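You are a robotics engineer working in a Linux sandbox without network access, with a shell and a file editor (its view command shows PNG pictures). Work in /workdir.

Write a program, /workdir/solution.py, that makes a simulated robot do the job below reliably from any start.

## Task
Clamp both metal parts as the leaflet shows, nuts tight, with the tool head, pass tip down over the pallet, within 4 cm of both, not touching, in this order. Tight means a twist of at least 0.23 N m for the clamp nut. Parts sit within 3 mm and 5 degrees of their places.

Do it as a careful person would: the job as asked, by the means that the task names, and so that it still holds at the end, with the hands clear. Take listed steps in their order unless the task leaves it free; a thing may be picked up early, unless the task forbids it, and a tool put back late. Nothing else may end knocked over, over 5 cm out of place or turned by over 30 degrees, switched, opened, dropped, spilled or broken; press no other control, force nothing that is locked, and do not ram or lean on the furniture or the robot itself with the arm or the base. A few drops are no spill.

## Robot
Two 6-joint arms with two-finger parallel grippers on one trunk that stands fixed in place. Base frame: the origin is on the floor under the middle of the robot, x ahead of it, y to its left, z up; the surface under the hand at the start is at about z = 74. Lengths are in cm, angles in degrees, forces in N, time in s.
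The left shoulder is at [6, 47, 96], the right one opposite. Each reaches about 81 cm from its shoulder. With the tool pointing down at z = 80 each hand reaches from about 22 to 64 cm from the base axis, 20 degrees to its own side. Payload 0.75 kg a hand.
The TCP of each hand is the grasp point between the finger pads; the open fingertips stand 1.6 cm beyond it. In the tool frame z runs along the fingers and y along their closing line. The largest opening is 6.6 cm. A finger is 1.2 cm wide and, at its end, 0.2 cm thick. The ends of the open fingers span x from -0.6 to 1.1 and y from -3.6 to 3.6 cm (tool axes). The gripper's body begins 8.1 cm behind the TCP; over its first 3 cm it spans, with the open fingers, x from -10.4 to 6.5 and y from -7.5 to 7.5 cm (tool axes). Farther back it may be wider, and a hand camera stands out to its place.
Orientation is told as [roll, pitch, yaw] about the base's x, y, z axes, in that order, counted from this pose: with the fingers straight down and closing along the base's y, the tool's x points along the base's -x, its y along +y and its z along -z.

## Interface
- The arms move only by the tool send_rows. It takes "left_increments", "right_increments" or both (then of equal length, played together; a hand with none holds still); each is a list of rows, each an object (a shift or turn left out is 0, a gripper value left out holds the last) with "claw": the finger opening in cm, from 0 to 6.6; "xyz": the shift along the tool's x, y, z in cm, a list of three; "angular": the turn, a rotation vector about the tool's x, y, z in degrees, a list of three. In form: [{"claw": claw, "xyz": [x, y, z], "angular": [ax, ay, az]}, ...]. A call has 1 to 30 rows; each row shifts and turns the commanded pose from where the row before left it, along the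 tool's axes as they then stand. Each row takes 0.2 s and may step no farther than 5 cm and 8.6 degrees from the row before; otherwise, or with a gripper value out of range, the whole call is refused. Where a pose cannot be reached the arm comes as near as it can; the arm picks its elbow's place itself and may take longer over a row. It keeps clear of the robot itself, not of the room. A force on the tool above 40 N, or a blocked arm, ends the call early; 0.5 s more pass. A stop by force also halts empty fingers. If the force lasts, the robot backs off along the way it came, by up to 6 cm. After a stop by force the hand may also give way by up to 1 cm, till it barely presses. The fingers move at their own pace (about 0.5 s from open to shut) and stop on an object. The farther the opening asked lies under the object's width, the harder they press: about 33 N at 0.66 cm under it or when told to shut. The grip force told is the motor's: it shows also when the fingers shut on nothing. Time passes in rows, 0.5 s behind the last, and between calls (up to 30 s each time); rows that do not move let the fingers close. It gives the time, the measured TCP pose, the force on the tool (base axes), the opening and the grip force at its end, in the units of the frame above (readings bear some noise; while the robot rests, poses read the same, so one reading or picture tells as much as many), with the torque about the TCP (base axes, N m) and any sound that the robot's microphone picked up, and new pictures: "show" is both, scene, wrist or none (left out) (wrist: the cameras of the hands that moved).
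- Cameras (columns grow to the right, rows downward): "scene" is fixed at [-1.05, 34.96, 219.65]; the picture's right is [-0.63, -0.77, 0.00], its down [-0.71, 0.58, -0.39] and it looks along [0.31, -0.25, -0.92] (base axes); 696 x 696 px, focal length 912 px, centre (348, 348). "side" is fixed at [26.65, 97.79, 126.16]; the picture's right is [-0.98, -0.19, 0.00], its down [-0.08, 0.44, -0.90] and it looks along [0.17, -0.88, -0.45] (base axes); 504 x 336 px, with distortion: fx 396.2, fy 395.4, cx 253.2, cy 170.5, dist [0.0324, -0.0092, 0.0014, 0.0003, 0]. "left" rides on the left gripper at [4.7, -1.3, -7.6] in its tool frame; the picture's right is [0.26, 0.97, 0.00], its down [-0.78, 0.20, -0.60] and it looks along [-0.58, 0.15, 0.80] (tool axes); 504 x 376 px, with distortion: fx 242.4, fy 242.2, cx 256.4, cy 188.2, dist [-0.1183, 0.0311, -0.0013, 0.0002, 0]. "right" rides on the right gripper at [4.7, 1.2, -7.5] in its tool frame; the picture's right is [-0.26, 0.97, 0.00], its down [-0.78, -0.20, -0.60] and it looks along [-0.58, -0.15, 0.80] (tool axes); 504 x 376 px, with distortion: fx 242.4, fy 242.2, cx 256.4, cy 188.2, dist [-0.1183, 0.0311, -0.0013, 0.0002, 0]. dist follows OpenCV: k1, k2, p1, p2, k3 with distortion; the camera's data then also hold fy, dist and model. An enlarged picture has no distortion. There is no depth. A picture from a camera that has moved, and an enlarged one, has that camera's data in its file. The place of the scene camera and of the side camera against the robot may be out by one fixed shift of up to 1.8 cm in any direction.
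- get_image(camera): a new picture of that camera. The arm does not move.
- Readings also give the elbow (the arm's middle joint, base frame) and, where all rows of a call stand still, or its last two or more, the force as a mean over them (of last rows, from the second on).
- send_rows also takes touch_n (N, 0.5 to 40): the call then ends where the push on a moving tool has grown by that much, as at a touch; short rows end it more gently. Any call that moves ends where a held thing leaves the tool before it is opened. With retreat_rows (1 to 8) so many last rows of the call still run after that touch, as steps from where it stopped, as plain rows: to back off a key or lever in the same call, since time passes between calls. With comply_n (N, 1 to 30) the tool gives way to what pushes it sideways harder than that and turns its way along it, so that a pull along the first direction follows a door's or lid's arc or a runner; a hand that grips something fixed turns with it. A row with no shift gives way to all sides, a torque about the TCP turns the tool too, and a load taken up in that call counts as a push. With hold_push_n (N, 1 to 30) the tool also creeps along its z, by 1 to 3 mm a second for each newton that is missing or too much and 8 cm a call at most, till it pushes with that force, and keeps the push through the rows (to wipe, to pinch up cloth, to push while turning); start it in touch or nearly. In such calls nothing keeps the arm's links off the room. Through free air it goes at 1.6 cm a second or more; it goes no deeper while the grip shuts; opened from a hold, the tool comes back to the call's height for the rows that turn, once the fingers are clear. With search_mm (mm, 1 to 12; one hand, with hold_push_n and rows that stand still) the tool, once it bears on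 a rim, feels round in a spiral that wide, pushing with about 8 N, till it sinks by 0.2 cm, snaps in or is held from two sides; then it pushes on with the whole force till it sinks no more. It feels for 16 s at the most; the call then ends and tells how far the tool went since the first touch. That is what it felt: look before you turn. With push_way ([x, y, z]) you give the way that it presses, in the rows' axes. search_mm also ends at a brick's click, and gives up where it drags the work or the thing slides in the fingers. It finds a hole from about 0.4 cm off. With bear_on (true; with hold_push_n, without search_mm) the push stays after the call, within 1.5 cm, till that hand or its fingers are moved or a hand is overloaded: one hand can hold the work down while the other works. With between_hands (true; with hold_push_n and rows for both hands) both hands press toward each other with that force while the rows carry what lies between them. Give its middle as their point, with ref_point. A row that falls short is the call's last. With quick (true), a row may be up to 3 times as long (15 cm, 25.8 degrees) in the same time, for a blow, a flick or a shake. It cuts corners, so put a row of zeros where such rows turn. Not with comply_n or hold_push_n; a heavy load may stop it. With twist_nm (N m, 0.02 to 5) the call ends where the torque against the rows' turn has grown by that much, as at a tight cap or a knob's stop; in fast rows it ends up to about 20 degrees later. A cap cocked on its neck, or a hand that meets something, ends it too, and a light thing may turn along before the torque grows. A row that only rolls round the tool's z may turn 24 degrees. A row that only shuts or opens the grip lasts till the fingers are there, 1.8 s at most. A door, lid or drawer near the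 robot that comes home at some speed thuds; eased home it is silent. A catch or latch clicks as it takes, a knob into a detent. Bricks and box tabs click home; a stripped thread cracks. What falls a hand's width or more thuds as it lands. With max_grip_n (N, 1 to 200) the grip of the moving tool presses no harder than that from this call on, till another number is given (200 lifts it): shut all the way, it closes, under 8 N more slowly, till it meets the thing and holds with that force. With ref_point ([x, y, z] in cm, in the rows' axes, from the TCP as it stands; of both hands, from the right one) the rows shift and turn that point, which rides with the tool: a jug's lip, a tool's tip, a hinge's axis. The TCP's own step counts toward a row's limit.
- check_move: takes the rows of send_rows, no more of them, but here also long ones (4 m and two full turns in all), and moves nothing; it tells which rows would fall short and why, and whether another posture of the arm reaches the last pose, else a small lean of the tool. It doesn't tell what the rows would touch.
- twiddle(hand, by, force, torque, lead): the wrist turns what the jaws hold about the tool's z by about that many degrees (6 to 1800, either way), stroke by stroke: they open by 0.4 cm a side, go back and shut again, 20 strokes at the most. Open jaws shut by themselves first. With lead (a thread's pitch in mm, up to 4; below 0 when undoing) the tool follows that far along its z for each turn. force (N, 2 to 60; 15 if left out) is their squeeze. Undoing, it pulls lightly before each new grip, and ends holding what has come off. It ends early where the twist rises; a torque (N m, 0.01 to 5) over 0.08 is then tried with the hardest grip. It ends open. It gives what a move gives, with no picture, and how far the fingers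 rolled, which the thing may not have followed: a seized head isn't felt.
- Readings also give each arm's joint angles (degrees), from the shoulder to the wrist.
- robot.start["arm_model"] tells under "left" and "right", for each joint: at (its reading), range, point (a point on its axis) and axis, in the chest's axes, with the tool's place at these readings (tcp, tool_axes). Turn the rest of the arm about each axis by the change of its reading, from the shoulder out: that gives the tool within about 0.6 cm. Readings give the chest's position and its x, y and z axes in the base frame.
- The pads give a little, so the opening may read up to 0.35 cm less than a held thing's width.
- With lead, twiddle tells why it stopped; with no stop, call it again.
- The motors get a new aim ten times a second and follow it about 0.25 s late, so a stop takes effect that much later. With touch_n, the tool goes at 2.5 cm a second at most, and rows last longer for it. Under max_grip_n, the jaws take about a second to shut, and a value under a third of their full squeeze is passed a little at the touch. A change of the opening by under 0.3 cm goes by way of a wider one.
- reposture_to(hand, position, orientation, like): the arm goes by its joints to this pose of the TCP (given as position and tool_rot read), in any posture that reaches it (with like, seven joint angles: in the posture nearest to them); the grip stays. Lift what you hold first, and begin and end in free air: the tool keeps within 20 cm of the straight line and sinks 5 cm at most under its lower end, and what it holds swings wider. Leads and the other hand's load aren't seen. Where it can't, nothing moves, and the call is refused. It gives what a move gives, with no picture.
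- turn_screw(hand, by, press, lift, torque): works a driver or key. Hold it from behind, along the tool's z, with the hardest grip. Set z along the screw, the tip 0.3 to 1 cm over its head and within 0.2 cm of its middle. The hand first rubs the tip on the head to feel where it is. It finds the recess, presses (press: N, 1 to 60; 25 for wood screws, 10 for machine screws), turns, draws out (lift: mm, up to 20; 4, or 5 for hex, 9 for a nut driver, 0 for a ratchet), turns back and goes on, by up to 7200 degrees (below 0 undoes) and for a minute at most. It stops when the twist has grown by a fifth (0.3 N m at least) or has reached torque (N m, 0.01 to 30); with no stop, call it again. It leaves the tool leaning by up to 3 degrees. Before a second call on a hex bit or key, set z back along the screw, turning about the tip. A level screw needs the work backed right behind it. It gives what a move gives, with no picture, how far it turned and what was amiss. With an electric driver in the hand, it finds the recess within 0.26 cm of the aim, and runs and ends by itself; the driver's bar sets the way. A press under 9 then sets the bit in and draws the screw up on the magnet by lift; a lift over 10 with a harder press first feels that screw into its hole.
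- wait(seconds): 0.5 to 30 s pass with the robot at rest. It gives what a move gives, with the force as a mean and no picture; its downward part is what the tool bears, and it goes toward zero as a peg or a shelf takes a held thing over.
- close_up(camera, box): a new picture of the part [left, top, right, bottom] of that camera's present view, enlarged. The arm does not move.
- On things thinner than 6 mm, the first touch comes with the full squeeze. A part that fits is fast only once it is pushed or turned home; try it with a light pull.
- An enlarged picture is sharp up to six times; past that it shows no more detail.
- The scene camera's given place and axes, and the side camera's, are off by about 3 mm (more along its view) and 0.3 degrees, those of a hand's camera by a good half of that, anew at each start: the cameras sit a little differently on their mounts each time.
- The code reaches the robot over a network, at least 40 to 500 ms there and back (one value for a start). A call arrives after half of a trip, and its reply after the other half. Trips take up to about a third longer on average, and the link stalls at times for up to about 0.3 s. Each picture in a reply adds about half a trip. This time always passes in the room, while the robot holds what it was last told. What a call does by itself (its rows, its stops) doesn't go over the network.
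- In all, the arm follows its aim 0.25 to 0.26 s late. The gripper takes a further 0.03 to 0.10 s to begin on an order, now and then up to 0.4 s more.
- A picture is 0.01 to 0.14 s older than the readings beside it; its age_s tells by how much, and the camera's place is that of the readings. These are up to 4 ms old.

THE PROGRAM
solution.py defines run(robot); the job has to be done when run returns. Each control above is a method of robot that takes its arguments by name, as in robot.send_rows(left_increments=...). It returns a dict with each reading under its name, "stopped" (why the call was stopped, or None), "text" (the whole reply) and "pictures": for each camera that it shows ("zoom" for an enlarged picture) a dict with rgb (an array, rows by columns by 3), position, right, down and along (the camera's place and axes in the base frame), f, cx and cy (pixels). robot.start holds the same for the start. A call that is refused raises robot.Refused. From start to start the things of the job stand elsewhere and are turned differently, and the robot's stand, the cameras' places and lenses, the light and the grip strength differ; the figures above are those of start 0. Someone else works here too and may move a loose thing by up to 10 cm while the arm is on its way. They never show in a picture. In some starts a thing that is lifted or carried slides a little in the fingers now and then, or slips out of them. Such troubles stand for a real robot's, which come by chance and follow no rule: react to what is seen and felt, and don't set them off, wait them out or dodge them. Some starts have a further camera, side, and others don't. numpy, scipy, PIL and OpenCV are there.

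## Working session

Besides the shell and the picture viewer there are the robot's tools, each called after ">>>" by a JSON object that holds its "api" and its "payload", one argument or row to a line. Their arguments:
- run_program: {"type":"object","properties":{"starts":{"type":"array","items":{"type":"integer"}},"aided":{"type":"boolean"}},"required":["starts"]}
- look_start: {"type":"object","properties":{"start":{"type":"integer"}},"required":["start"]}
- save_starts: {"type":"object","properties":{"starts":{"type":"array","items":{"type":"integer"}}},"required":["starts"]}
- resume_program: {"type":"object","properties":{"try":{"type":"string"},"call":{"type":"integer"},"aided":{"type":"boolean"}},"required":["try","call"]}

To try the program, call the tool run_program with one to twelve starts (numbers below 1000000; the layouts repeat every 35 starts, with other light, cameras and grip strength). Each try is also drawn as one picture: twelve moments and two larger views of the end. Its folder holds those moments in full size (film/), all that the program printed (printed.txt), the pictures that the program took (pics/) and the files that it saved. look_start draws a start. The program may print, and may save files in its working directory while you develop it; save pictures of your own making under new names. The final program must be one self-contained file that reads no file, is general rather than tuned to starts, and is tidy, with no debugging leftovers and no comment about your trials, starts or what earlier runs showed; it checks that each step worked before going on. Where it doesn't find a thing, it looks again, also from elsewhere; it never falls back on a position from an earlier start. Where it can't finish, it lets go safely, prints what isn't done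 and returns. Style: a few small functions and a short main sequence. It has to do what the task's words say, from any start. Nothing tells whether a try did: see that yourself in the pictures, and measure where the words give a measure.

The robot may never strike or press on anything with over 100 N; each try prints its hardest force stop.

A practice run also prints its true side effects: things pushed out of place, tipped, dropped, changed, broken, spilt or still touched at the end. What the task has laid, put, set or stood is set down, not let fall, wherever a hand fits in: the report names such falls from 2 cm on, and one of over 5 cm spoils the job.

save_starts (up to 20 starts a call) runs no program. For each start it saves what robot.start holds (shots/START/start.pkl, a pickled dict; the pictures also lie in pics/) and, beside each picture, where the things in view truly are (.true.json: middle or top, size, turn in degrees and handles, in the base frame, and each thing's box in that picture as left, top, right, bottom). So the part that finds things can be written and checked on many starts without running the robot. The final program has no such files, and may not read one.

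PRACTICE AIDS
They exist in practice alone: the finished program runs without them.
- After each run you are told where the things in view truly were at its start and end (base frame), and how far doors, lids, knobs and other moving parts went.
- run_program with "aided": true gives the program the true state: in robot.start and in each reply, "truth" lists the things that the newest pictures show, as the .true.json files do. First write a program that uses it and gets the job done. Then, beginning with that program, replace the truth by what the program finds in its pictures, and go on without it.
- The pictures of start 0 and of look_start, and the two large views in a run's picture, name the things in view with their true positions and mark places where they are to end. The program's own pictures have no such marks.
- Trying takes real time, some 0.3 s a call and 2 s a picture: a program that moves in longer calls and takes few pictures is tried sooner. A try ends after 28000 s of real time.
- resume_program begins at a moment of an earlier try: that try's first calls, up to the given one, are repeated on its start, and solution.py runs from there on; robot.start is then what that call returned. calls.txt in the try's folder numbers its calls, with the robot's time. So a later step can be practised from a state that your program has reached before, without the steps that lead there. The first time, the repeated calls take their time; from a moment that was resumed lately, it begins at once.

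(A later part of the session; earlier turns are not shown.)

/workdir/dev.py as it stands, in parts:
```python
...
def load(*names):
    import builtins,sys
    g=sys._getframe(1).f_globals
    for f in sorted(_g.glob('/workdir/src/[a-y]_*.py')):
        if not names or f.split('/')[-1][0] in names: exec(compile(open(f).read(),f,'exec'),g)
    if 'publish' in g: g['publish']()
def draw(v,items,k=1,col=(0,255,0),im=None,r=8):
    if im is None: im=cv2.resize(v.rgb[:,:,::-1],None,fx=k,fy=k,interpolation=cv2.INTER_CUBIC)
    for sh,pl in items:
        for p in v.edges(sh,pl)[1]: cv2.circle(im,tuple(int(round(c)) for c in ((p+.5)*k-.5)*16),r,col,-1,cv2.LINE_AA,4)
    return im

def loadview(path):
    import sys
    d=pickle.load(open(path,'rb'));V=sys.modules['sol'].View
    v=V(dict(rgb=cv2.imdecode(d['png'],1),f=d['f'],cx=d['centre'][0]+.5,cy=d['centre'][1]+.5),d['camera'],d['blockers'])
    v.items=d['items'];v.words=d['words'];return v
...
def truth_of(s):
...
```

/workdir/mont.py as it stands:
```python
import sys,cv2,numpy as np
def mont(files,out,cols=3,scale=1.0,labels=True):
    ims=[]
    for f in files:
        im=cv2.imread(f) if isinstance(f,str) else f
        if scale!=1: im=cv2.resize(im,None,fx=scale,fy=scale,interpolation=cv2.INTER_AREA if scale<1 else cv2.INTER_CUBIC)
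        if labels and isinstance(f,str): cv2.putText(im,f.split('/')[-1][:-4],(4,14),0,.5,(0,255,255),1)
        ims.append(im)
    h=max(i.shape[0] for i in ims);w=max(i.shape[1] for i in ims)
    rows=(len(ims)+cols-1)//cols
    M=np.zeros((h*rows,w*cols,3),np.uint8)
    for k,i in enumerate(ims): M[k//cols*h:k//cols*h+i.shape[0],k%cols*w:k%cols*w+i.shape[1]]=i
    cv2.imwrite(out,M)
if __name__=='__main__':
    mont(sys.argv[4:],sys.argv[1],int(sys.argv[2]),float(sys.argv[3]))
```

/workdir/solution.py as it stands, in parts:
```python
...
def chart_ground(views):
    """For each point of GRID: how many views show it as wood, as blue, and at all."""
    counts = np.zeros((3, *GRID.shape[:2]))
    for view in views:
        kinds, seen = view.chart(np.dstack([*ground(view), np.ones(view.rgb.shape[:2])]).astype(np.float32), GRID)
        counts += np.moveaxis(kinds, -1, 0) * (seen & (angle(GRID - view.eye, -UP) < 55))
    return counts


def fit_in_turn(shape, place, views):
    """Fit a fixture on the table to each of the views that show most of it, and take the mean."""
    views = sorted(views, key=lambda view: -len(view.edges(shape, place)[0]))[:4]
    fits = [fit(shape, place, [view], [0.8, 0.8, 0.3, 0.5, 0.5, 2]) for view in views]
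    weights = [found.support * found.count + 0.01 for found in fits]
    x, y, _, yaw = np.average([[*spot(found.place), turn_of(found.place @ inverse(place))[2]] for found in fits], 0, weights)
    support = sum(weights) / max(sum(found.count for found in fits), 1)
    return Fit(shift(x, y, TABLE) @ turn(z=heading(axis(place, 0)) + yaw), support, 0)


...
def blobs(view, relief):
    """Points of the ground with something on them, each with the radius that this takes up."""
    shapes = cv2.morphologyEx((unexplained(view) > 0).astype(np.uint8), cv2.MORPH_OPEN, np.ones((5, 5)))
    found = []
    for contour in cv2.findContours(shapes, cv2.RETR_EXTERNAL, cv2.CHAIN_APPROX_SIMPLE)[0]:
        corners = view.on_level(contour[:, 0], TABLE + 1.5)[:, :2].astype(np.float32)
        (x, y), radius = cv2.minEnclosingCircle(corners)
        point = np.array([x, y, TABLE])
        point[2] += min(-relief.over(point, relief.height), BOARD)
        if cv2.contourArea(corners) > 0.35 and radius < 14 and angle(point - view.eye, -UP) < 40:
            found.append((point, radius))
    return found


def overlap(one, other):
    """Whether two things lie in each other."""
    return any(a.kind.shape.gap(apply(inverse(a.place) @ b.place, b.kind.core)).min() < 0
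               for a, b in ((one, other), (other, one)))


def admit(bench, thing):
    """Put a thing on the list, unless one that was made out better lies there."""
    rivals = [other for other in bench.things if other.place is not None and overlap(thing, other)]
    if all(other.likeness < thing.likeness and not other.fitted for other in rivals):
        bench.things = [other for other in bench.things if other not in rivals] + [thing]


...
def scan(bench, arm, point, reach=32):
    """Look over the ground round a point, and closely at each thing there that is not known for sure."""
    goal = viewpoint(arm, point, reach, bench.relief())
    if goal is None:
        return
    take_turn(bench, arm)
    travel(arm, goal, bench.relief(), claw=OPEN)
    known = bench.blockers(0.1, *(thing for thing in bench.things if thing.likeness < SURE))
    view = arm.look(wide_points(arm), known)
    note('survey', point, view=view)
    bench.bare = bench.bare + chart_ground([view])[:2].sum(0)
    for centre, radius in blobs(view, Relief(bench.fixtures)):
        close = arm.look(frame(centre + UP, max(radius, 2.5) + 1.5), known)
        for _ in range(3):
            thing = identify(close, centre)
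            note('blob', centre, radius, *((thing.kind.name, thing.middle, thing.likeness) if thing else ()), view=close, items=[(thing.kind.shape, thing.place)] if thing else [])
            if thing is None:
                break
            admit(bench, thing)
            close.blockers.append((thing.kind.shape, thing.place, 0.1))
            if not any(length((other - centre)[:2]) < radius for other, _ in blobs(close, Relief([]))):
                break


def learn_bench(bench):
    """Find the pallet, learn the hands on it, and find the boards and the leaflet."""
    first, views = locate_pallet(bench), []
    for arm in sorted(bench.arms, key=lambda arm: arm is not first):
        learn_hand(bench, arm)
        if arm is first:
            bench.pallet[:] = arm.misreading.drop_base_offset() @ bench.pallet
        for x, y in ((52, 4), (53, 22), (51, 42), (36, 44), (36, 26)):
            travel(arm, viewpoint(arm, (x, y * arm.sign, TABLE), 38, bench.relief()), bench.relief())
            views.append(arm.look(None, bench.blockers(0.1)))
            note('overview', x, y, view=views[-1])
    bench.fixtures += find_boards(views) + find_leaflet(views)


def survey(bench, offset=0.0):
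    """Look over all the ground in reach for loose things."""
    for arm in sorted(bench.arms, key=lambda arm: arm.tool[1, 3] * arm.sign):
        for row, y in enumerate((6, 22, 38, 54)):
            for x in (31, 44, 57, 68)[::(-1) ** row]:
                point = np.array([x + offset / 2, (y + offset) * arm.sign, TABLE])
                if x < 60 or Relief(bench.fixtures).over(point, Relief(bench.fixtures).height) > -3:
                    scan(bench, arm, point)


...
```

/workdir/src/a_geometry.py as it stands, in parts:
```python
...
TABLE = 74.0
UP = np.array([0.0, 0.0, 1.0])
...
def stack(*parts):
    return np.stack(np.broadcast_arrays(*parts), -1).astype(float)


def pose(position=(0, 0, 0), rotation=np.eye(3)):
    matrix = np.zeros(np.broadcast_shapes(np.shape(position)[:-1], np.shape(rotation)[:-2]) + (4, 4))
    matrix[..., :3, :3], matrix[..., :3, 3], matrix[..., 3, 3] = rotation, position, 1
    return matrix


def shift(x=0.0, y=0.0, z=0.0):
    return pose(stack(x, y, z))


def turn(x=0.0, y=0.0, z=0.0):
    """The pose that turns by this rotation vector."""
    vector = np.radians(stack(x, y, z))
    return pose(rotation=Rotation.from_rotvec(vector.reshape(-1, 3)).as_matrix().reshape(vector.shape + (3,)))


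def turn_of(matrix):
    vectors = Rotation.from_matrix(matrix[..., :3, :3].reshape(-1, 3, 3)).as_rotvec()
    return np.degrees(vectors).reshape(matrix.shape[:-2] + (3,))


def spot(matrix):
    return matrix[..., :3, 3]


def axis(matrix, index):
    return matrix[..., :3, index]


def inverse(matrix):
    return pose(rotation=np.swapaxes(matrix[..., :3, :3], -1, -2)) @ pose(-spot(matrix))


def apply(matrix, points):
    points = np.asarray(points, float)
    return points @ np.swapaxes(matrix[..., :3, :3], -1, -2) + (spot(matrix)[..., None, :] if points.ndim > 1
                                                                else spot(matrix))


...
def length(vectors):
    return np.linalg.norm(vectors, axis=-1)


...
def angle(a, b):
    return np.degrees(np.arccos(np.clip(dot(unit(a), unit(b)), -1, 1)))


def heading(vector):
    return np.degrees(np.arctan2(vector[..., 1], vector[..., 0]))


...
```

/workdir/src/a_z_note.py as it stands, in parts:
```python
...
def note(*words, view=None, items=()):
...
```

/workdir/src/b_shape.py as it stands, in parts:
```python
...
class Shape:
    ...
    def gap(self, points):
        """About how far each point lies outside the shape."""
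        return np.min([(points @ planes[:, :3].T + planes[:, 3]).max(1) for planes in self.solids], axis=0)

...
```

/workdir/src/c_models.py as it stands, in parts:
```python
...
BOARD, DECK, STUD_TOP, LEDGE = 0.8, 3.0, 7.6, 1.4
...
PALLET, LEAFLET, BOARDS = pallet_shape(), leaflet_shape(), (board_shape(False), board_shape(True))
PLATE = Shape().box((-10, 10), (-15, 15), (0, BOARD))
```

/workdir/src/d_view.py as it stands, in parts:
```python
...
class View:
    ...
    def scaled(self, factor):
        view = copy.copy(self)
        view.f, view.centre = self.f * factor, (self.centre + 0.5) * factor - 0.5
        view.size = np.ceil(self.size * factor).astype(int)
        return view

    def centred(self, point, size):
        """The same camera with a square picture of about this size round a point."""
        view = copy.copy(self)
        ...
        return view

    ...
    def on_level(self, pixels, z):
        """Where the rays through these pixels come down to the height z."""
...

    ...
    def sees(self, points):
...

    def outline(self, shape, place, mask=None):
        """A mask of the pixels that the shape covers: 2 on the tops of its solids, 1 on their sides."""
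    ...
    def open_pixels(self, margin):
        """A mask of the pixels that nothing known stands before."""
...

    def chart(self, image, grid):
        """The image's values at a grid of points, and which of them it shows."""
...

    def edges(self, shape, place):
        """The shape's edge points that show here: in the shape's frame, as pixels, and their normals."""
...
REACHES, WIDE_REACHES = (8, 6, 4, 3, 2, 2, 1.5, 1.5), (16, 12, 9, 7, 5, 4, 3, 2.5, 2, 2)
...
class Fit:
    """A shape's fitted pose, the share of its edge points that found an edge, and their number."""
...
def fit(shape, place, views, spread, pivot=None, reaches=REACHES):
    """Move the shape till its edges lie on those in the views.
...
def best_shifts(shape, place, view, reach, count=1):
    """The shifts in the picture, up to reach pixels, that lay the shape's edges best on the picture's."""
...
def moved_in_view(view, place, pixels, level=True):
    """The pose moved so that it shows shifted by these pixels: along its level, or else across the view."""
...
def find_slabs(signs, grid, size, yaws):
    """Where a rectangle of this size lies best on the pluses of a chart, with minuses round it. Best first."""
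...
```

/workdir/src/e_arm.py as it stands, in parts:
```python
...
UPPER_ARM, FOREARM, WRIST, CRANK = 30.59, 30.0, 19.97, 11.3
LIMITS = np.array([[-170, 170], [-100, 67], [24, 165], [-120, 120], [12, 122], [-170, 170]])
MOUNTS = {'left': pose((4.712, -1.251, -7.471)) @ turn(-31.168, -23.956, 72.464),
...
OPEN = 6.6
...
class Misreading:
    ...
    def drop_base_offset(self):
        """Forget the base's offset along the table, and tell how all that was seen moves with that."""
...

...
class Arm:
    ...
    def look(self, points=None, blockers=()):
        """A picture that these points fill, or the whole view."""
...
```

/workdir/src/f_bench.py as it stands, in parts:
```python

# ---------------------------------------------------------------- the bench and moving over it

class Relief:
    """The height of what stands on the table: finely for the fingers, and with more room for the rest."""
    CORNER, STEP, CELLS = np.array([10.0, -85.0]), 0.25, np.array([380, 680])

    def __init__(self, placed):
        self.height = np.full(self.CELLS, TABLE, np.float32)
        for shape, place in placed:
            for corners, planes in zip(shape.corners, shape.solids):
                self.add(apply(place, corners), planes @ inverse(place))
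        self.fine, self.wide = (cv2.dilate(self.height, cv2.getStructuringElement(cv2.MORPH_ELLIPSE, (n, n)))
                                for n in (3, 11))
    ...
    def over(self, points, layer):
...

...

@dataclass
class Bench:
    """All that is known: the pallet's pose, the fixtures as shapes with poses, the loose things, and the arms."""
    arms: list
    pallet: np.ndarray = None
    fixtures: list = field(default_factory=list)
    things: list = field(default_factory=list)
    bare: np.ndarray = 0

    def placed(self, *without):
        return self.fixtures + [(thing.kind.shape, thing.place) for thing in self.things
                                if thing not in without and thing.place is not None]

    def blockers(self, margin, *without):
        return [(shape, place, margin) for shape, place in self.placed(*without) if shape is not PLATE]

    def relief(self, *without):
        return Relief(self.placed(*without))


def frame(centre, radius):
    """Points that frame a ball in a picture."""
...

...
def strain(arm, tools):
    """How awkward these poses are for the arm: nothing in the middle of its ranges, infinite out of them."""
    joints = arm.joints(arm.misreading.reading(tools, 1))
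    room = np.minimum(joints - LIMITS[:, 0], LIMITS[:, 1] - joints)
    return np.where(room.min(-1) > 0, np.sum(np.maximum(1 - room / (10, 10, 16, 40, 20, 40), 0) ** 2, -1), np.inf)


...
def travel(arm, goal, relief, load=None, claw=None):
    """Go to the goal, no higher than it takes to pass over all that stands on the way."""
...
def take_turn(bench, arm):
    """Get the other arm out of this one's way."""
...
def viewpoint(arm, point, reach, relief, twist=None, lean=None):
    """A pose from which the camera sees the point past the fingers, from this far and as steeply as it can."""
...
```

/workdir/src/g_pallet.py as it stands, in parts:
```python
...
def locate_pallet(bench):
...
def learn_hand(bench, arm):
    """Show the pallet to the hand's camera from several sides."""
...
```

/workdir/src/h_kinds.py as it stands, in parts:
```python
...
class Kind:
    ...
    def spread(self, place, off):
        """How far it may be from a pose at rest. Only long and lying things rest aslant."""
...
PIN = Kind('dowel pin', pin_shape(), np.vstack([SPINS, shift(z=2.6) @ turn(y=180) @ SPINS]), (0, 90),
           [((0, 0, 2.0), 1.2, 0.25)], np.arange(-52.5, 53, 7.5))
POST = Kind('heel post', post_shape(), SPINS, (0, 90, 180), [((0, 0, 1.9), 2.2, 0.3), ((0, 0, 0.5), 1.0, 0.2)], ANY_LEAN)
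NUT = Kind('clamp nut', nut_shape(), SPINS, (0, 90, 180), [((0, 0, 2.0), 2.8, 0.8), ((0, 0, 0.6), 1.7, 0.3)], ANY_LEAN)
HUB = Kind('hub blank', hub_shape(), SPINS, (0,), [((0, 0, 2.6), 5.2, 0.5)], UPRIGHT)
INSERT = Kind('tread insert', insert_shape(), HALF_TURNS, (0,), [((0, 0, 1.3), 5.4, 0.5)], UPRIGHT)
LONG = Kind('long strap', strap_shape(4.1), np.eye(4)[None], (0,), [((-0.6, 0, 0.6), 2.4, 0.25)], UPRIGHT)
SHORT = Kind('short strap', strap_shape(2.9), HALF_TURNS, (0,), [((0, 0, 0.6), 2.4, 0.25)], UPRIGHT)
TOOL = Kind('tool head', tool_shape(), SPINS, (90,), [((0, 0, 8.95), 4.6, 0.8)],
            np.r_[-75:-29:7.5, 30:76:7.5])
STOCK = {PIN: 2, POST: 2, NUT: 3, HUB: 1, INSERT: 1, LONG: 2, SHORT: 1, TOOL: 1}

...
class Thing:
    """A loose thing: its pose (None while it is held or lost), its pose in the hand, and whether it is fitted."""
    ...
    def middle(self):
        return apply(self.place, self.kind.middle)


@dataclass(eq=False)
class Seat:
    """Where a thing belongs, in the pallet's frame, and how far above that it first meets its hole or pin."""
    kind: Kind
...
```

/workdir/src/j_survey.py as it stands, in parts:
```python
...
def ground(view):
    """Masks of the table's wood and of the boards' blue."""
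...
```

View /workdir/view/a.png

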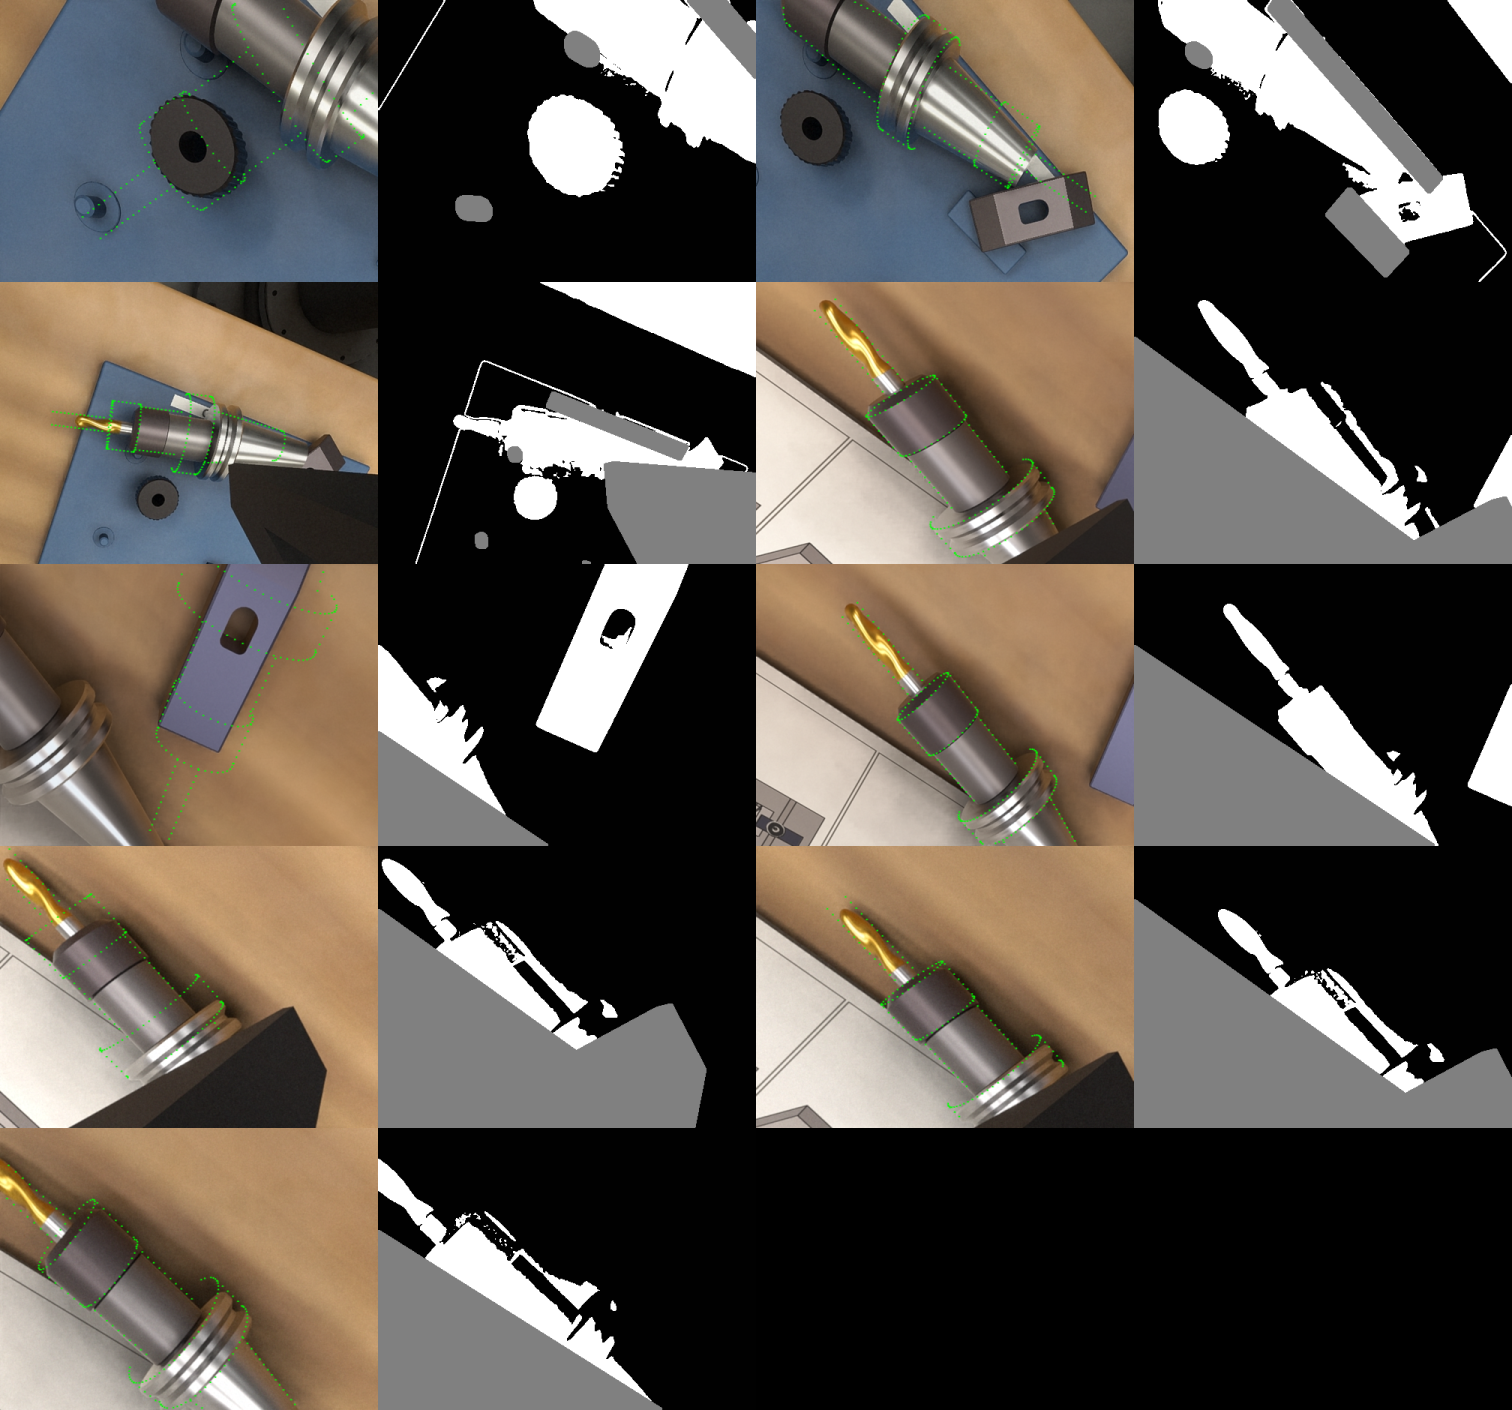

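```bash
cd /workdir; cat > /tmp/c.py <<'EOF'
from dev import *
load()
import glob
ims=[]
for s in (2,5,6,7,9,10,15,17,19):
    d=f'runs/011_start{s}';B=pickle.load(open(d+'/bench.pkl','rb'));T=truth_of(s)
    pal=[o for o in T if o['name']=='pallet'][0];D=B['pallet']@inverse(pose((*pal['centre'][:2],74))@turn(z=pal['yaw']))
    c=apply(D,[o for o in T if o['name']=='tool head'][0]['centre']);out=[]
    for f in sorted(glob.glob(d+'/dbg/*.pkl')):
        w=pickle.load(open(f,'rb'))['words']
        if w[0]=='survey':
            v=loadview(f);t=cv2.GaussianBlur(v.tones,(0,0),.8);L,W,G=np.moveaxis(t,-1,0)
            wood,_=ground(v);w0=np.median(W[wood]) if wood.any() else .58
            gold=(W-w0>.45)&(L>np.median(L)-.6)
            n,lab,st,ce=cv2.connectedComponentsWithStats(gold.astype(np.uint8))
            for k in range(1,n):
                p=v.on_level(ce[k],76.5);a=st[k,4]*(length(p-v.eye)/v.f)**2
                if a>.15: out.append(f'{length((p-c)[:2]):.0f}:{a:.1f}/{np.percentile((W-w0)[lab==k],80):.2f}/{np.median(G[lab==k]):.2f}')
    print(s,' '.join(out))
EOF
python3 - < /tmp/c.py
```

```text
2 6:0.8/0.69/0.29 6:1.0/0.78/0.34 6:1.8/0.85/0.32 67:0.2/0.63/-0.50
5 7:0.3/0.66/0.30
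6 6:1.3/0.72/0.32 6:1.4/0.80/0.34 6:1.7/0.82/0.35 44:0.4/0.63/-0.51 7:0.8/0.78/0.32 6:1.4/0.76/0.33 6:1.0/0.68/0.30
7 5:0.4/0.67/0.26 6:1.0/0.72/0.24 5:0.2/0.60/0.29 6:0.6/0.80/0.31 6:0.6/0.90/0.29 5:0.3/0.61/0.24
9 6:0.8/0.73/0.30 6:0.5/0.72/0.28 6:0.2/0.59/0.30 7:0.3/0.61/0.22 6:0.7/0.62/0.26 25:0.2/0.64/-0.50 4:0.3/0.67/0.29
10 5:0.9/0.72/0.29 6:1.2/0.70/0.31 6:1.1/0.72/0.28 6:1.0/0.75/0.27 8:0.3/0.63/0.28
15 6:0.2/0.69/0.31 7:0.9/0.66/0.29 60:0.4/0.60/-0.55 5:1.1/0.71/0.27 5:0.2/0.70/0.27 6:0.5/0.87/0.26
17 5:0.2/0.68/0.30 6:0.2/0.79/0.32 5:0.2/0.78/0.29 6:0.3/0.76/0.32 6:0.7/0.67/0.31 6:0.2/0.71/0.32
19 5:0.2/0.72/0.32 6:0.2/0.74/0.32 5:0.2/0.59/0.29
```

```bash
cd /workdir; cat > src/j_survey.py <<'EOF'


# ---------------------------------------------------------------- finding the boards, the leaflet and the things

WOOD, BLUE = np.array([0.55, 0.04]), np.array([-0.38, -0.015])
SURE, LIKELY = 0.58, 0.25


def colours(view):
    """Masks of the table's wood, of the boards' blue and of the cutter's gold."""
    tones = cv2.GaussianBlur(view.tones, (0, 0), 0.8)
    light, hue = tones[..., 0], tones[..., 1:]
    casts = [(hue - plain)[np.abs(hue[..., 0] - plain[0]) < 0.16] for plain in (WOOD, BLUE)]
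    warm, green = np.moveaxis(hue - np.median(np.vstack([*casts, np.zeros((2000, 2))]), 0), -1, 0)
    wood = (np.abs(warm - 0.58) < 0.3) & (np.abs(green - 0.2 * warm + 0.07) < 0.06)
    blue = (warm < -0.2) & (np.abs(green + 0.01) < 0.04)
    light = light - np.median(np.r_[light[wood | blue], 4.8])
    return wood & (light > -0.95), blue & (light > -0.95), (warm > 0.93) & (green > 0.15) & (light > -0.6)


def chart_ground(views):
    """For each point of GRID: how many views show it as wood, as blue, and at all."""
    counts = np.zeros((3, *GRID.shape[:2]))
    for view in views:
        masks = np.dstack([*colours(view)[:2], np.ones(view.rgb.shape[:2])]).astype(np.float32)
        kinds, seen = view.chart(masks, GRID)
        counts += np.moveaxis(kinds, -1, 0) * (seen & (angle(GRID - view.eye, -UP) < 55))
    return counts


def learn_ground(bench, views):
    """Note where the ground is bare, and how far the table reaches."""
    wood, blue, _ = chart_ground(views)
    bench.bare |= wood + blue > 0.5
    cells = cv2.findNonZero(cv2.erode((wood > 0.5).astype(np.uint8), np.ones((3, 3))) | bench.table)
    if cells is not None:
        cv2.fillConvexPoly(bench.table, cv2.convexHull(cells), 1)


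def fit_in_turn(shape, place, views):
    """Fit a fixture on the table to each of the views that show most of it, and take the mean."""
    views = sorted(views, key=lambda view: -len(view.edges(shape, place)[0]))[:4]
    fits = [fit(shape, place, [view], [0.8, 0.8, 0.3, 0.5, 0.5, 2]) for view in views]
    weights = [found.support * found.count + 0.01 for found in fits]
    x, y, _, yaw = np.average([[*spot(found.place), turn_of(found.place @ inverse(place))[2]] for found in fits], 0, weights)
    support = sum(weights) / max(sum(found.count for found in fits), 1)
    return Fit(shift(x, y, TABLE) @ turn(z=heading(axis(place, 0)) + yaw), support, 0)


def find_boards(views):
    wood, blue, seen = chart_ground(views)
    signs = (blue - wood) / np.maximum(seen, 1) * (GRID[..., 0] < 72)
    fits = []
    for _ in BOARDS:
        slab = find_slabs(signs, GRID, (20, 30), range(0, 180, 3))[0][1]
        signs[(np.abs(apply(inverse(slab), GRID)[..., :2]) < (10, 15)).all(-1)] = -1
        slab = fit_in_turn(BOARDS[0], shift(z=-BOARD / 2) @ slab, views).place
        fits.append([max((fit_in_turn(shape, slab @ turn(z=yaw), views) for yaw in (0, 180)),
                         key=lambda found: found.support) for shape in BOARDS])
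    pair = max([fits[0][0], fits[1][1]], [fits[1][0], fits[0][1]], key=lambda pair: pair[0].support + pair[1].support)
    note('boards', *(np.r_[spot(f.place)[:2], heading(axis(f.place, 0)), f.support] for f in pair), np.array([[f.support for f in r] for r in fits]).ravel())
    return [(part, found.place) for shape, found in zip(BOARDS, pair) if found.support > 0.25 for part in (PLATE, shape)]


def find_leaflet(views):
    wood, blue, seen = chart_ground(views)
    signs = np.where(wood + blue > 0.5, -1, np.minimum(seen, 1)) * (GRID[..., 0] > 50) * (np.abs(GRID[..., 1]) < 45)
    score, slab = find_slabs(signs * (1 - (GRID[..., 0] - 50) / 80), GRID, (19.3, 42), range(-15, 16, 2))[0]
    found = fit_in_turn(LEAFLET, slab @ shift(-9.65, 0, -BOARD / 2), views)
    note('leaflet', score, spot(slab), spot(found.place), heading(axis(found.place, 0)), found.support)
    return [(LEAFLET, found.place)] if score > 0.1 else []


def unexplained(bench, view):
    """1 where something lies on the ground, -1 on the ground, and 0 off the table or behind what is known."""
    wood, blue, _ = colours(view)
    pixels = np.stack(np.meshgrid(*map(np.arange, view.size)), -1)
    on_table = on_grid(bench.table, view.on_level(pixels, TABLE))
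    return np.where(wood | blue, -1, on_table.astype(np.float32)) * view.open_pixels(2)


def silhouette(view, shape, place):
    """Weights for a picture of signs: plus on the shape's top, minus round it. Its sides mirror the ground."""
    mask = view.outline(shape, place)
    whole, top = np.minimum(mask, 1), mask == 2
    size = 2 * round(0.35 * view.f / length(spot(place) - view.eye)) + 1
    rim = cv2.dilate(whole, cv2.getStructuringElement(cv2.MORPH_ELLIPSE, (size, size))) - whole
    return (0.5 * top / max(top.sum(), 1) - 0.5 * rim / max(rim.sum(), 1)).astype(np.float32)


def guesses(bench, view, signs, point):
    """For each way that a part can rest: where its silhouette lies best in the picture. Best first."""
    small = view.scaled(9 * length(point - view.eye) / view.f)
    signs = cv2.resize(signs, tuple(small.size), interpolation=cv2.INTER_AREA)
    found = []
    for kind in PARTS:
        for place in pose(point) @ kind.lies:
            middle = apply(place, kind.middle)
            weights = silhouette(small.centred(middle, 24 * kind.radius + 14), kind.shape, place)
            _, score, _, pixel = cv2.minMaxLoc(cv2.filter2D(signs, -1, weights, borderType=cv2.BORDER_CONSTANT))
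            level = bench.floor.level(small.on_level(pixel, middle[2]))
            found.append((score, kind, pose(small.on_level(pixel, middle[2] + level - point[2]) - middle) @ place))
    return sorted(found, key=lambda guess: -guess[0])


def likeness(view, signs, kind, found):
    """How sure it is that this fit shows such a thing, from its edges, its silhouette and how much of it shows."""
    weights = silhouette(view, kind.shape, found.place)
    cover = np.sum(weights * signs) / max(np.sum(np.abs(weights * signs)), 0.6)
    return found.support * cover * min(1, view.sees(apply(found.place, kind.points)).mean() / 0.9) ** 2


def identify(bench, view, point):
    """The part that best explains what lies near this point of the ground, or None."""
    signs, things = unexplained(bench, view), []
    for score, kind, place in guesses(bench, view, signs, point):
        alike = sum(thing.kind is kind and abs(thing.place[2, 2] - place[2, 2]) < 0.5 for thing in things)
        if score > 0.25 and alike < (4 if kind.radius > 2.5 else 2) and len(things) < 16:
            found = fit(kind.shape, place, [view], kind.spread(place, 0.4), apply(place, kind.middle), WIDE_REACHES)
            things.append(Thing(kind, found.place, likeness=likeness(view, signs, kind, found)))
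    best = max(things, key=lambda thing: thing.likeness, default=None)
    return best if best and best.likeness > LIKELY else None


def find_tool(bench, view):
    """The tool head, known by its golden cutter, or None."""
    count, _, sizes, middles = cv2.connectedComponentsWithStats(colours(view)[2].astype(np.uint8))
    cutter = middles[1 + sizes[1:, 4].argmax()] if count > 1 else view.centre
    point = view.on_level(cutter, TABLE + 2)
    scale = view.f / length(point - view.eye)
    if count < 2 or sizes[1:, 4].max() < 0.2 * scale ** 2 or not on_grid(bench.table, point):
        return None
    starts = []
    for yaw, tilt in itertools.product(range(0, 360, 6), (90, 78)):
        turned = turn(z=yaw) @ turn(y=tilt)
        height = bench.floor.level(point + apply(turned, (0, 0, 7.5))) + 2.3 - apply(turned, (0, 0, 7))[2]
        place = pose(view.on_level(cutter, height)) @ turned @ shift(z=-1.5)
        starts += [(score, moved_in_view(view, place, pixels))
                   for score, pixels in best_shifts(TOOL.shape, place, view, round(0.9 * scale))]
    fits = [fit(TOOL.shape, place, [view], TOOL.spread(place, 0.5), apply(place, TOOL.middle), REACHES)
            for _, place in sorted(starts, key=lambda start: -start[0])[:5]]
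    things = [Thing(TOOL, found.place, likeness=found.support * view.sees(apply(found.place, TOOL.points)).mean())
              for found in fits]
    return max(things, key=lambda thing: thing.likeness, default=None)


def blobs(bench, view):
    """Points of the ground with something on them, each with the radius that this takes up."""
    shapes = cv2.morphologyEx((unexplained(bench, view) > 0).astype(np.uint8), cv2.MORPH_OPEN, np.ones((5, 5)))
    found = []
    for contour in cv2.findContours(shapes, cv2.RETR_EXTERNAL, cv2.CHAIN_APPROX_SIMPLE)[0]:
        corners = view.on_level(contour[:, 0], TABLE + 1.5)[:, :2].astype(np.float32)
        (x, y), radius = cv2.minEnclosingCircle(corners)
        point = np.array([x, y, bench.floor.level(np.array([x, y]))])
        if cv2.contourArea(corners) > 0.3 and radius < 14 and angle(point - view.eye, -UP) < 40:
            found.append((point, radius))
    return found


def overlap(one, other):
    """Whether two things lie in each other."""
    return any(a.kind.shape.gap(apply(inverse(a.place) @ b.place, b.kind.core)).min() < 0
               for a, b in ((one, other), (other, one)))


def admit(bench, thing):
    """Put a thing on the list, unless one that was made out better lies there."""
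    rivals = [other for other in bench.things if other.place is not None and overlap(thing, other)]
    if all(other.rank() < thing.rank() for other in rivals):
        bench.things = [other for other in bench.things if other not in rivals] + [thing]


def forget_gone(bench, view):
    """Strike off the things in whose place the view shows bare ground."""
    signs = unexplained(bench, view)
    for thing in bench.loose():
        if view.sees(apply(thing.place, thing.kind.points)).all():
            mask = cv2.dilate(view.outline(thing.kind.shape, thing.place), np.ones((9, 9))) > 0
            if mask.any() and signs[mask].mean() < -0.96:
                note('gone', thing.kind.name, thing.middle)
                bench.things.remove(thing)


def look_closely(bench, arm, centre, radius):
    """Make out the things round a point of the ground."""
    known = [thing for thing in bench.loose() if thing.kind is not TOOL]
    view = arm.look(frame(centre + UP, max(radius, 2.5) + 1.5), bench.blockers(0.1, *known))
    for _ in range(3):
        thing = identify(bench, view, centre)
        note('blob', centre, radius, *((thing.kind.name, thing.middle, thing.likeness) if thing else ()), view=view, items=[(thing.kind.shape, thing.place)] if thing else [])
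        if thing is None:
            return
        admit(bench, thing)
        view.blockers.append((thing.kind.shape, thing.place, 0.1))
        if not any(length((other - centre)[:2]) < radius for other, _ in blobs(bench, view)):
            return


def scan(bench, arm, point, reach=32, twist=None):
    """Look over the ground round a point, and closely at each thing there that is not known for sure."""
    goal = viewpoint(arm, point, reach, bench.relief(), twist)
    if goal is None:
        return
    take_turn(bench, arm)
    travel(arm, goal, bench.relief(), claw=OPEN)
    past_fingers = apply(arm.tool @ arm.mount, [(-20, -24, 30), (20, -24, 30), (0, 4, 30)])
    view = arm.look(past_fingers, bench.blockers(0.1, *bench.loose()))
    learn_ground(bench, [view])
    forget_gone(bench, view)
    tool = find_tool(bench, view)
    note('survey', point, tool.likeness if tool else '', view=view, items=[(TOOL.shape, tool.place)] if tool else [])
    if tool is not None:
        admit(bench, tool)
        view.blockers.append((TOOL.shape, tool.place, 0.1))
    for centre, radius in blobs(bench, view):
        if not any(thing.likeness > SURE and length((thing.middle - centre)[:2]) + radius < thing.kind.radius + 1
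                   for thing in bench.loose()):
            look_closely(bench, arm, centre, radius)


def scan_about(bench, point, twist=None):
    """Scan a point with the hand on its side, or with the one that is over the middle already."""
    arm = max(bench.arms, key=lambda arm: point[1] * arm.sign + 8 * (arm.tool[1, 3] * arm.sign < 42))
    scan(bench, arm, np.array([*point[:2], TABLE]), 28, twist)


def learn_bench(bench):
    """Find the pallet, learn the hands on it, and find the boards and the leaflet."""
    first, views = locate_pallet(bench), []
    for arm in sorted(bench.arms, key=lambda arm: arm is not first):
        learn_hand(bench, arm)
        if arm is first:
            bench.pallet[:] = arm.misreading.drop_base_offset() @ bench.pallet
        for x, y in ((52, 4), (53, 22), (51, 42), (36, 44), (36, 26)):
            goal = viewpoint(arm, (x, y * arm.sign, TABLE), 38, bench.relief())
            if goal is not None:
                travel(arm, goal, bench.relief())
                views.append(arm.look(None, bench.blockers(0.1)))
                note('overview', x, y, view=views[-1])
    learn_ground(bench, views)
    bench.fixtures += find_boards(views) + find_leaflet(views)
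    bench.floor = Relief(bench.fixtures)


def survey(bench, offset=0.0, twist=None):
    """Look over all the ground in reach for loose things."""
    for arm in sorted(bench.arms, key=lambda arm: arm.tool[1, 3] * arm.sign):
        for row, y in enumerate((6, 22, 38, 54)):
            for x in (31, 44, 57, 68)[::(-1) ** row]:
                point = np.array([x + offset / 2, (y + offset) * arm.sign, TABLE])
                if x < 60 or bench.floor.over(point, bench.floor.height) > -3:
                    scan(bench, arm, point, twist=twist and twist * arm.sign)
    for thing in sorted(bench.loose(), key=lambda thing: thing.middle[1] * -arm.sign):
        if thing.likeness < 0.42 and thing in bench.things:
            scan_about(bench, thing.middle)
EOF
python3 - <<'EOF'
s=open('/workdir/src/f_bench.py').read()
s=s.replace('''# ---------------------------------------------------------------- the bench and moving over it

''','''# ---------------------------------------------------------------- the bench and moving over it

GRID = stack(np.arange(15, 100, 0.5)[:, None], np.arange(-80, 80, 0.5)[None], TABLE + BOARD / 2)


def on_grid(chart, points):
    """The values that a chart of GRID has at these points."""
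    cells = np.clip(np.rint(2 * (points - GRID[0, 0])[..., :2]), 0, np.array(chart.shape) - 1).astype(int)
    return chart[cells[..., 0], cells[..., 1]]


''')
old=s[s.index("@dataclass\nclass Bench"):s.index("    def placed(self")]
s=s.replace(old,'''class Bench:
    """All that is known: the arms, the pallet's pose, the fixtures as shapes with poses, and the things.

    floor is the fixtures' relief; table and bare chart the table's top and where that was seen bare.
    """

    def __init__(self, arms):
        self.arms, self.pallet, self.floor, self.fixtures, self.things = arms, None, None, [], []
        self.table, self.bare = np.zeros(GRID.shape[:2], np.uint8), np.zeros(GRID.shape[:2], bool)

    def loose(self, kind=None):
        return [thing for thing in self.things if kind in (None, thing.kind) and thing.place is not None and not thing.fitted]

''')
open('/workdir/src/f_bench.py','w').write(s)
s=open('/workdir/src/h_kinds.py').read()
s=s.replace("STOCK = {PIN: 2, POST: 2, NUT: 3, HUB: 1, INSERT: 1, LONG: 2, SHORT: 1, TOOL: 1}","PARTS = (PIN, POST, NUT, HUB, INSERT, LONG, SHORT)\nSTOCK = {PIN: 2, POST: 2, NUT: 3, HUB: 1, INSERT: 1, LONG: 2, SHORT: 1, TOOL: 1}")
s=s.replace('''        return apply(self.place, self.kind.middle)

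''','''        return apply(self.place, self.kind.middle)

    def rank(self):
        return self.fitted, self.kind is TOOL, self.likeness

''',1)
open('/workdir/src/h_kinds.py','w').write(s)
s=open('/workdir/src/e_arm.py').read()
s=s.replace("[24, 165]","[34, 165]")
open('/workdir/src/e_arm.py','w').write(s)
s=open('/workdir/src/f_bench.py').read()
s=s.replace("(10, 10, 16, 40, 20, 40)","(10, 10, 20, 40, 20, 40)")
open('/workdir/src/f_bench.py','w').write(s)
EOF
cat > /tmp/c.py <<'EOF'
from dev import *
load()
import glob,time
ims=[]
for s in (2,5,6,7,9,10,15,17,19):
    d=f'runs/011_start{s}';B=pickle.load(open(d+'/bench.pkl','rb'));T=truth_of(s)
    bench=Bench([]);bench.pallet=B['pallet'];bench.fixtures=[([PALLET,LEAFLET,PLATE,*BOARDS][i],p) for i,p in B['fixtures']];bench.floor=Relief(bench.fixtures)
    pal=[o for o in T if o['name']=='pallet'][0];D=B['pallet']@inverse(pose((*pal['centre'][:2],74))@turn(z=pal['yaw']))
    o=[o for o in T if o['name']=='tool head'][0];c=apply(D,o['centre']);out=[];best=None
    for f in sorted(glob.glob(d+'/dbg/*.pkl')):
        w=pickle.load(open(f,'rb'))['words']
        if w[0]=='overview': learn_ground(bench,[loadview(f)])
        if w[0]=='survey':
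            v=loadview(f);v.blockers=v.blockers[:1]+bench.blockers(.1);learn_ground(bench,[v]);t0=time.time();t=find_tool(bench,v)
            if t:
                out.append(f'{t.likeness:.2f}/{length(t.middle-c):.1f}/{angle(t.place[:3,2],UP):.0f}')
                if best is None or t.likeness>best[0].likeness: best=(t,v);dt=time.time()-t0
    print(s,o['tilt'],' '.join(out),round(dt,1))
    ims.append(draw(best[1],[(TOOL.shape,best[0].place)]))
    ims.append(cv2.resize(np.dstack([bench.table*100+bench.bare*np.uint8(100)]*3)[::-1,::-1],(504,268)))
mont(ims,'view/a.png',6,.5,labels=False)
EOF
python3 - < /tmp/c.py
```

```text
2 79 0.66/0.5/81 0.32/0.6/78 0.20/0.9/83 2.0
5 90 0.49/0.2/84 2.5
6 90 0.40/0.2/90 0.58/0.1/91 0.02/0.3/73 0.02/1.5/79 0.04/11.7/90 0.62/0.2/92 1.0
7 90 0.03/10.8/77 0.53/0.2/91 0.62/0.4/89 0.20/0.2/92 0.00/12.9/78 2.1
9 79 0.03/11.6/77 0.49/0.5/79 0.46/0.1/78 0.11/0.4/70 0.67/0.4/80 1.1
10 79 0.02/12.1/77 0.48/0.2/82 0.52/0.3/80 0.56/0.1/80 0.00/3.5/78 2.3
15 79 0.14/0.8/90 0.46/0.3/81 0.54/0.3/82 0.00/1.9/90 2.3
17 90 0.03/11.3/89 0.48/0.2/91 0.13/0.5/84 0.63/0.5/88 0.49/0.2/87 2.1
19 90 0.03/10.4/78 0.56/0.6/89 2.9
```

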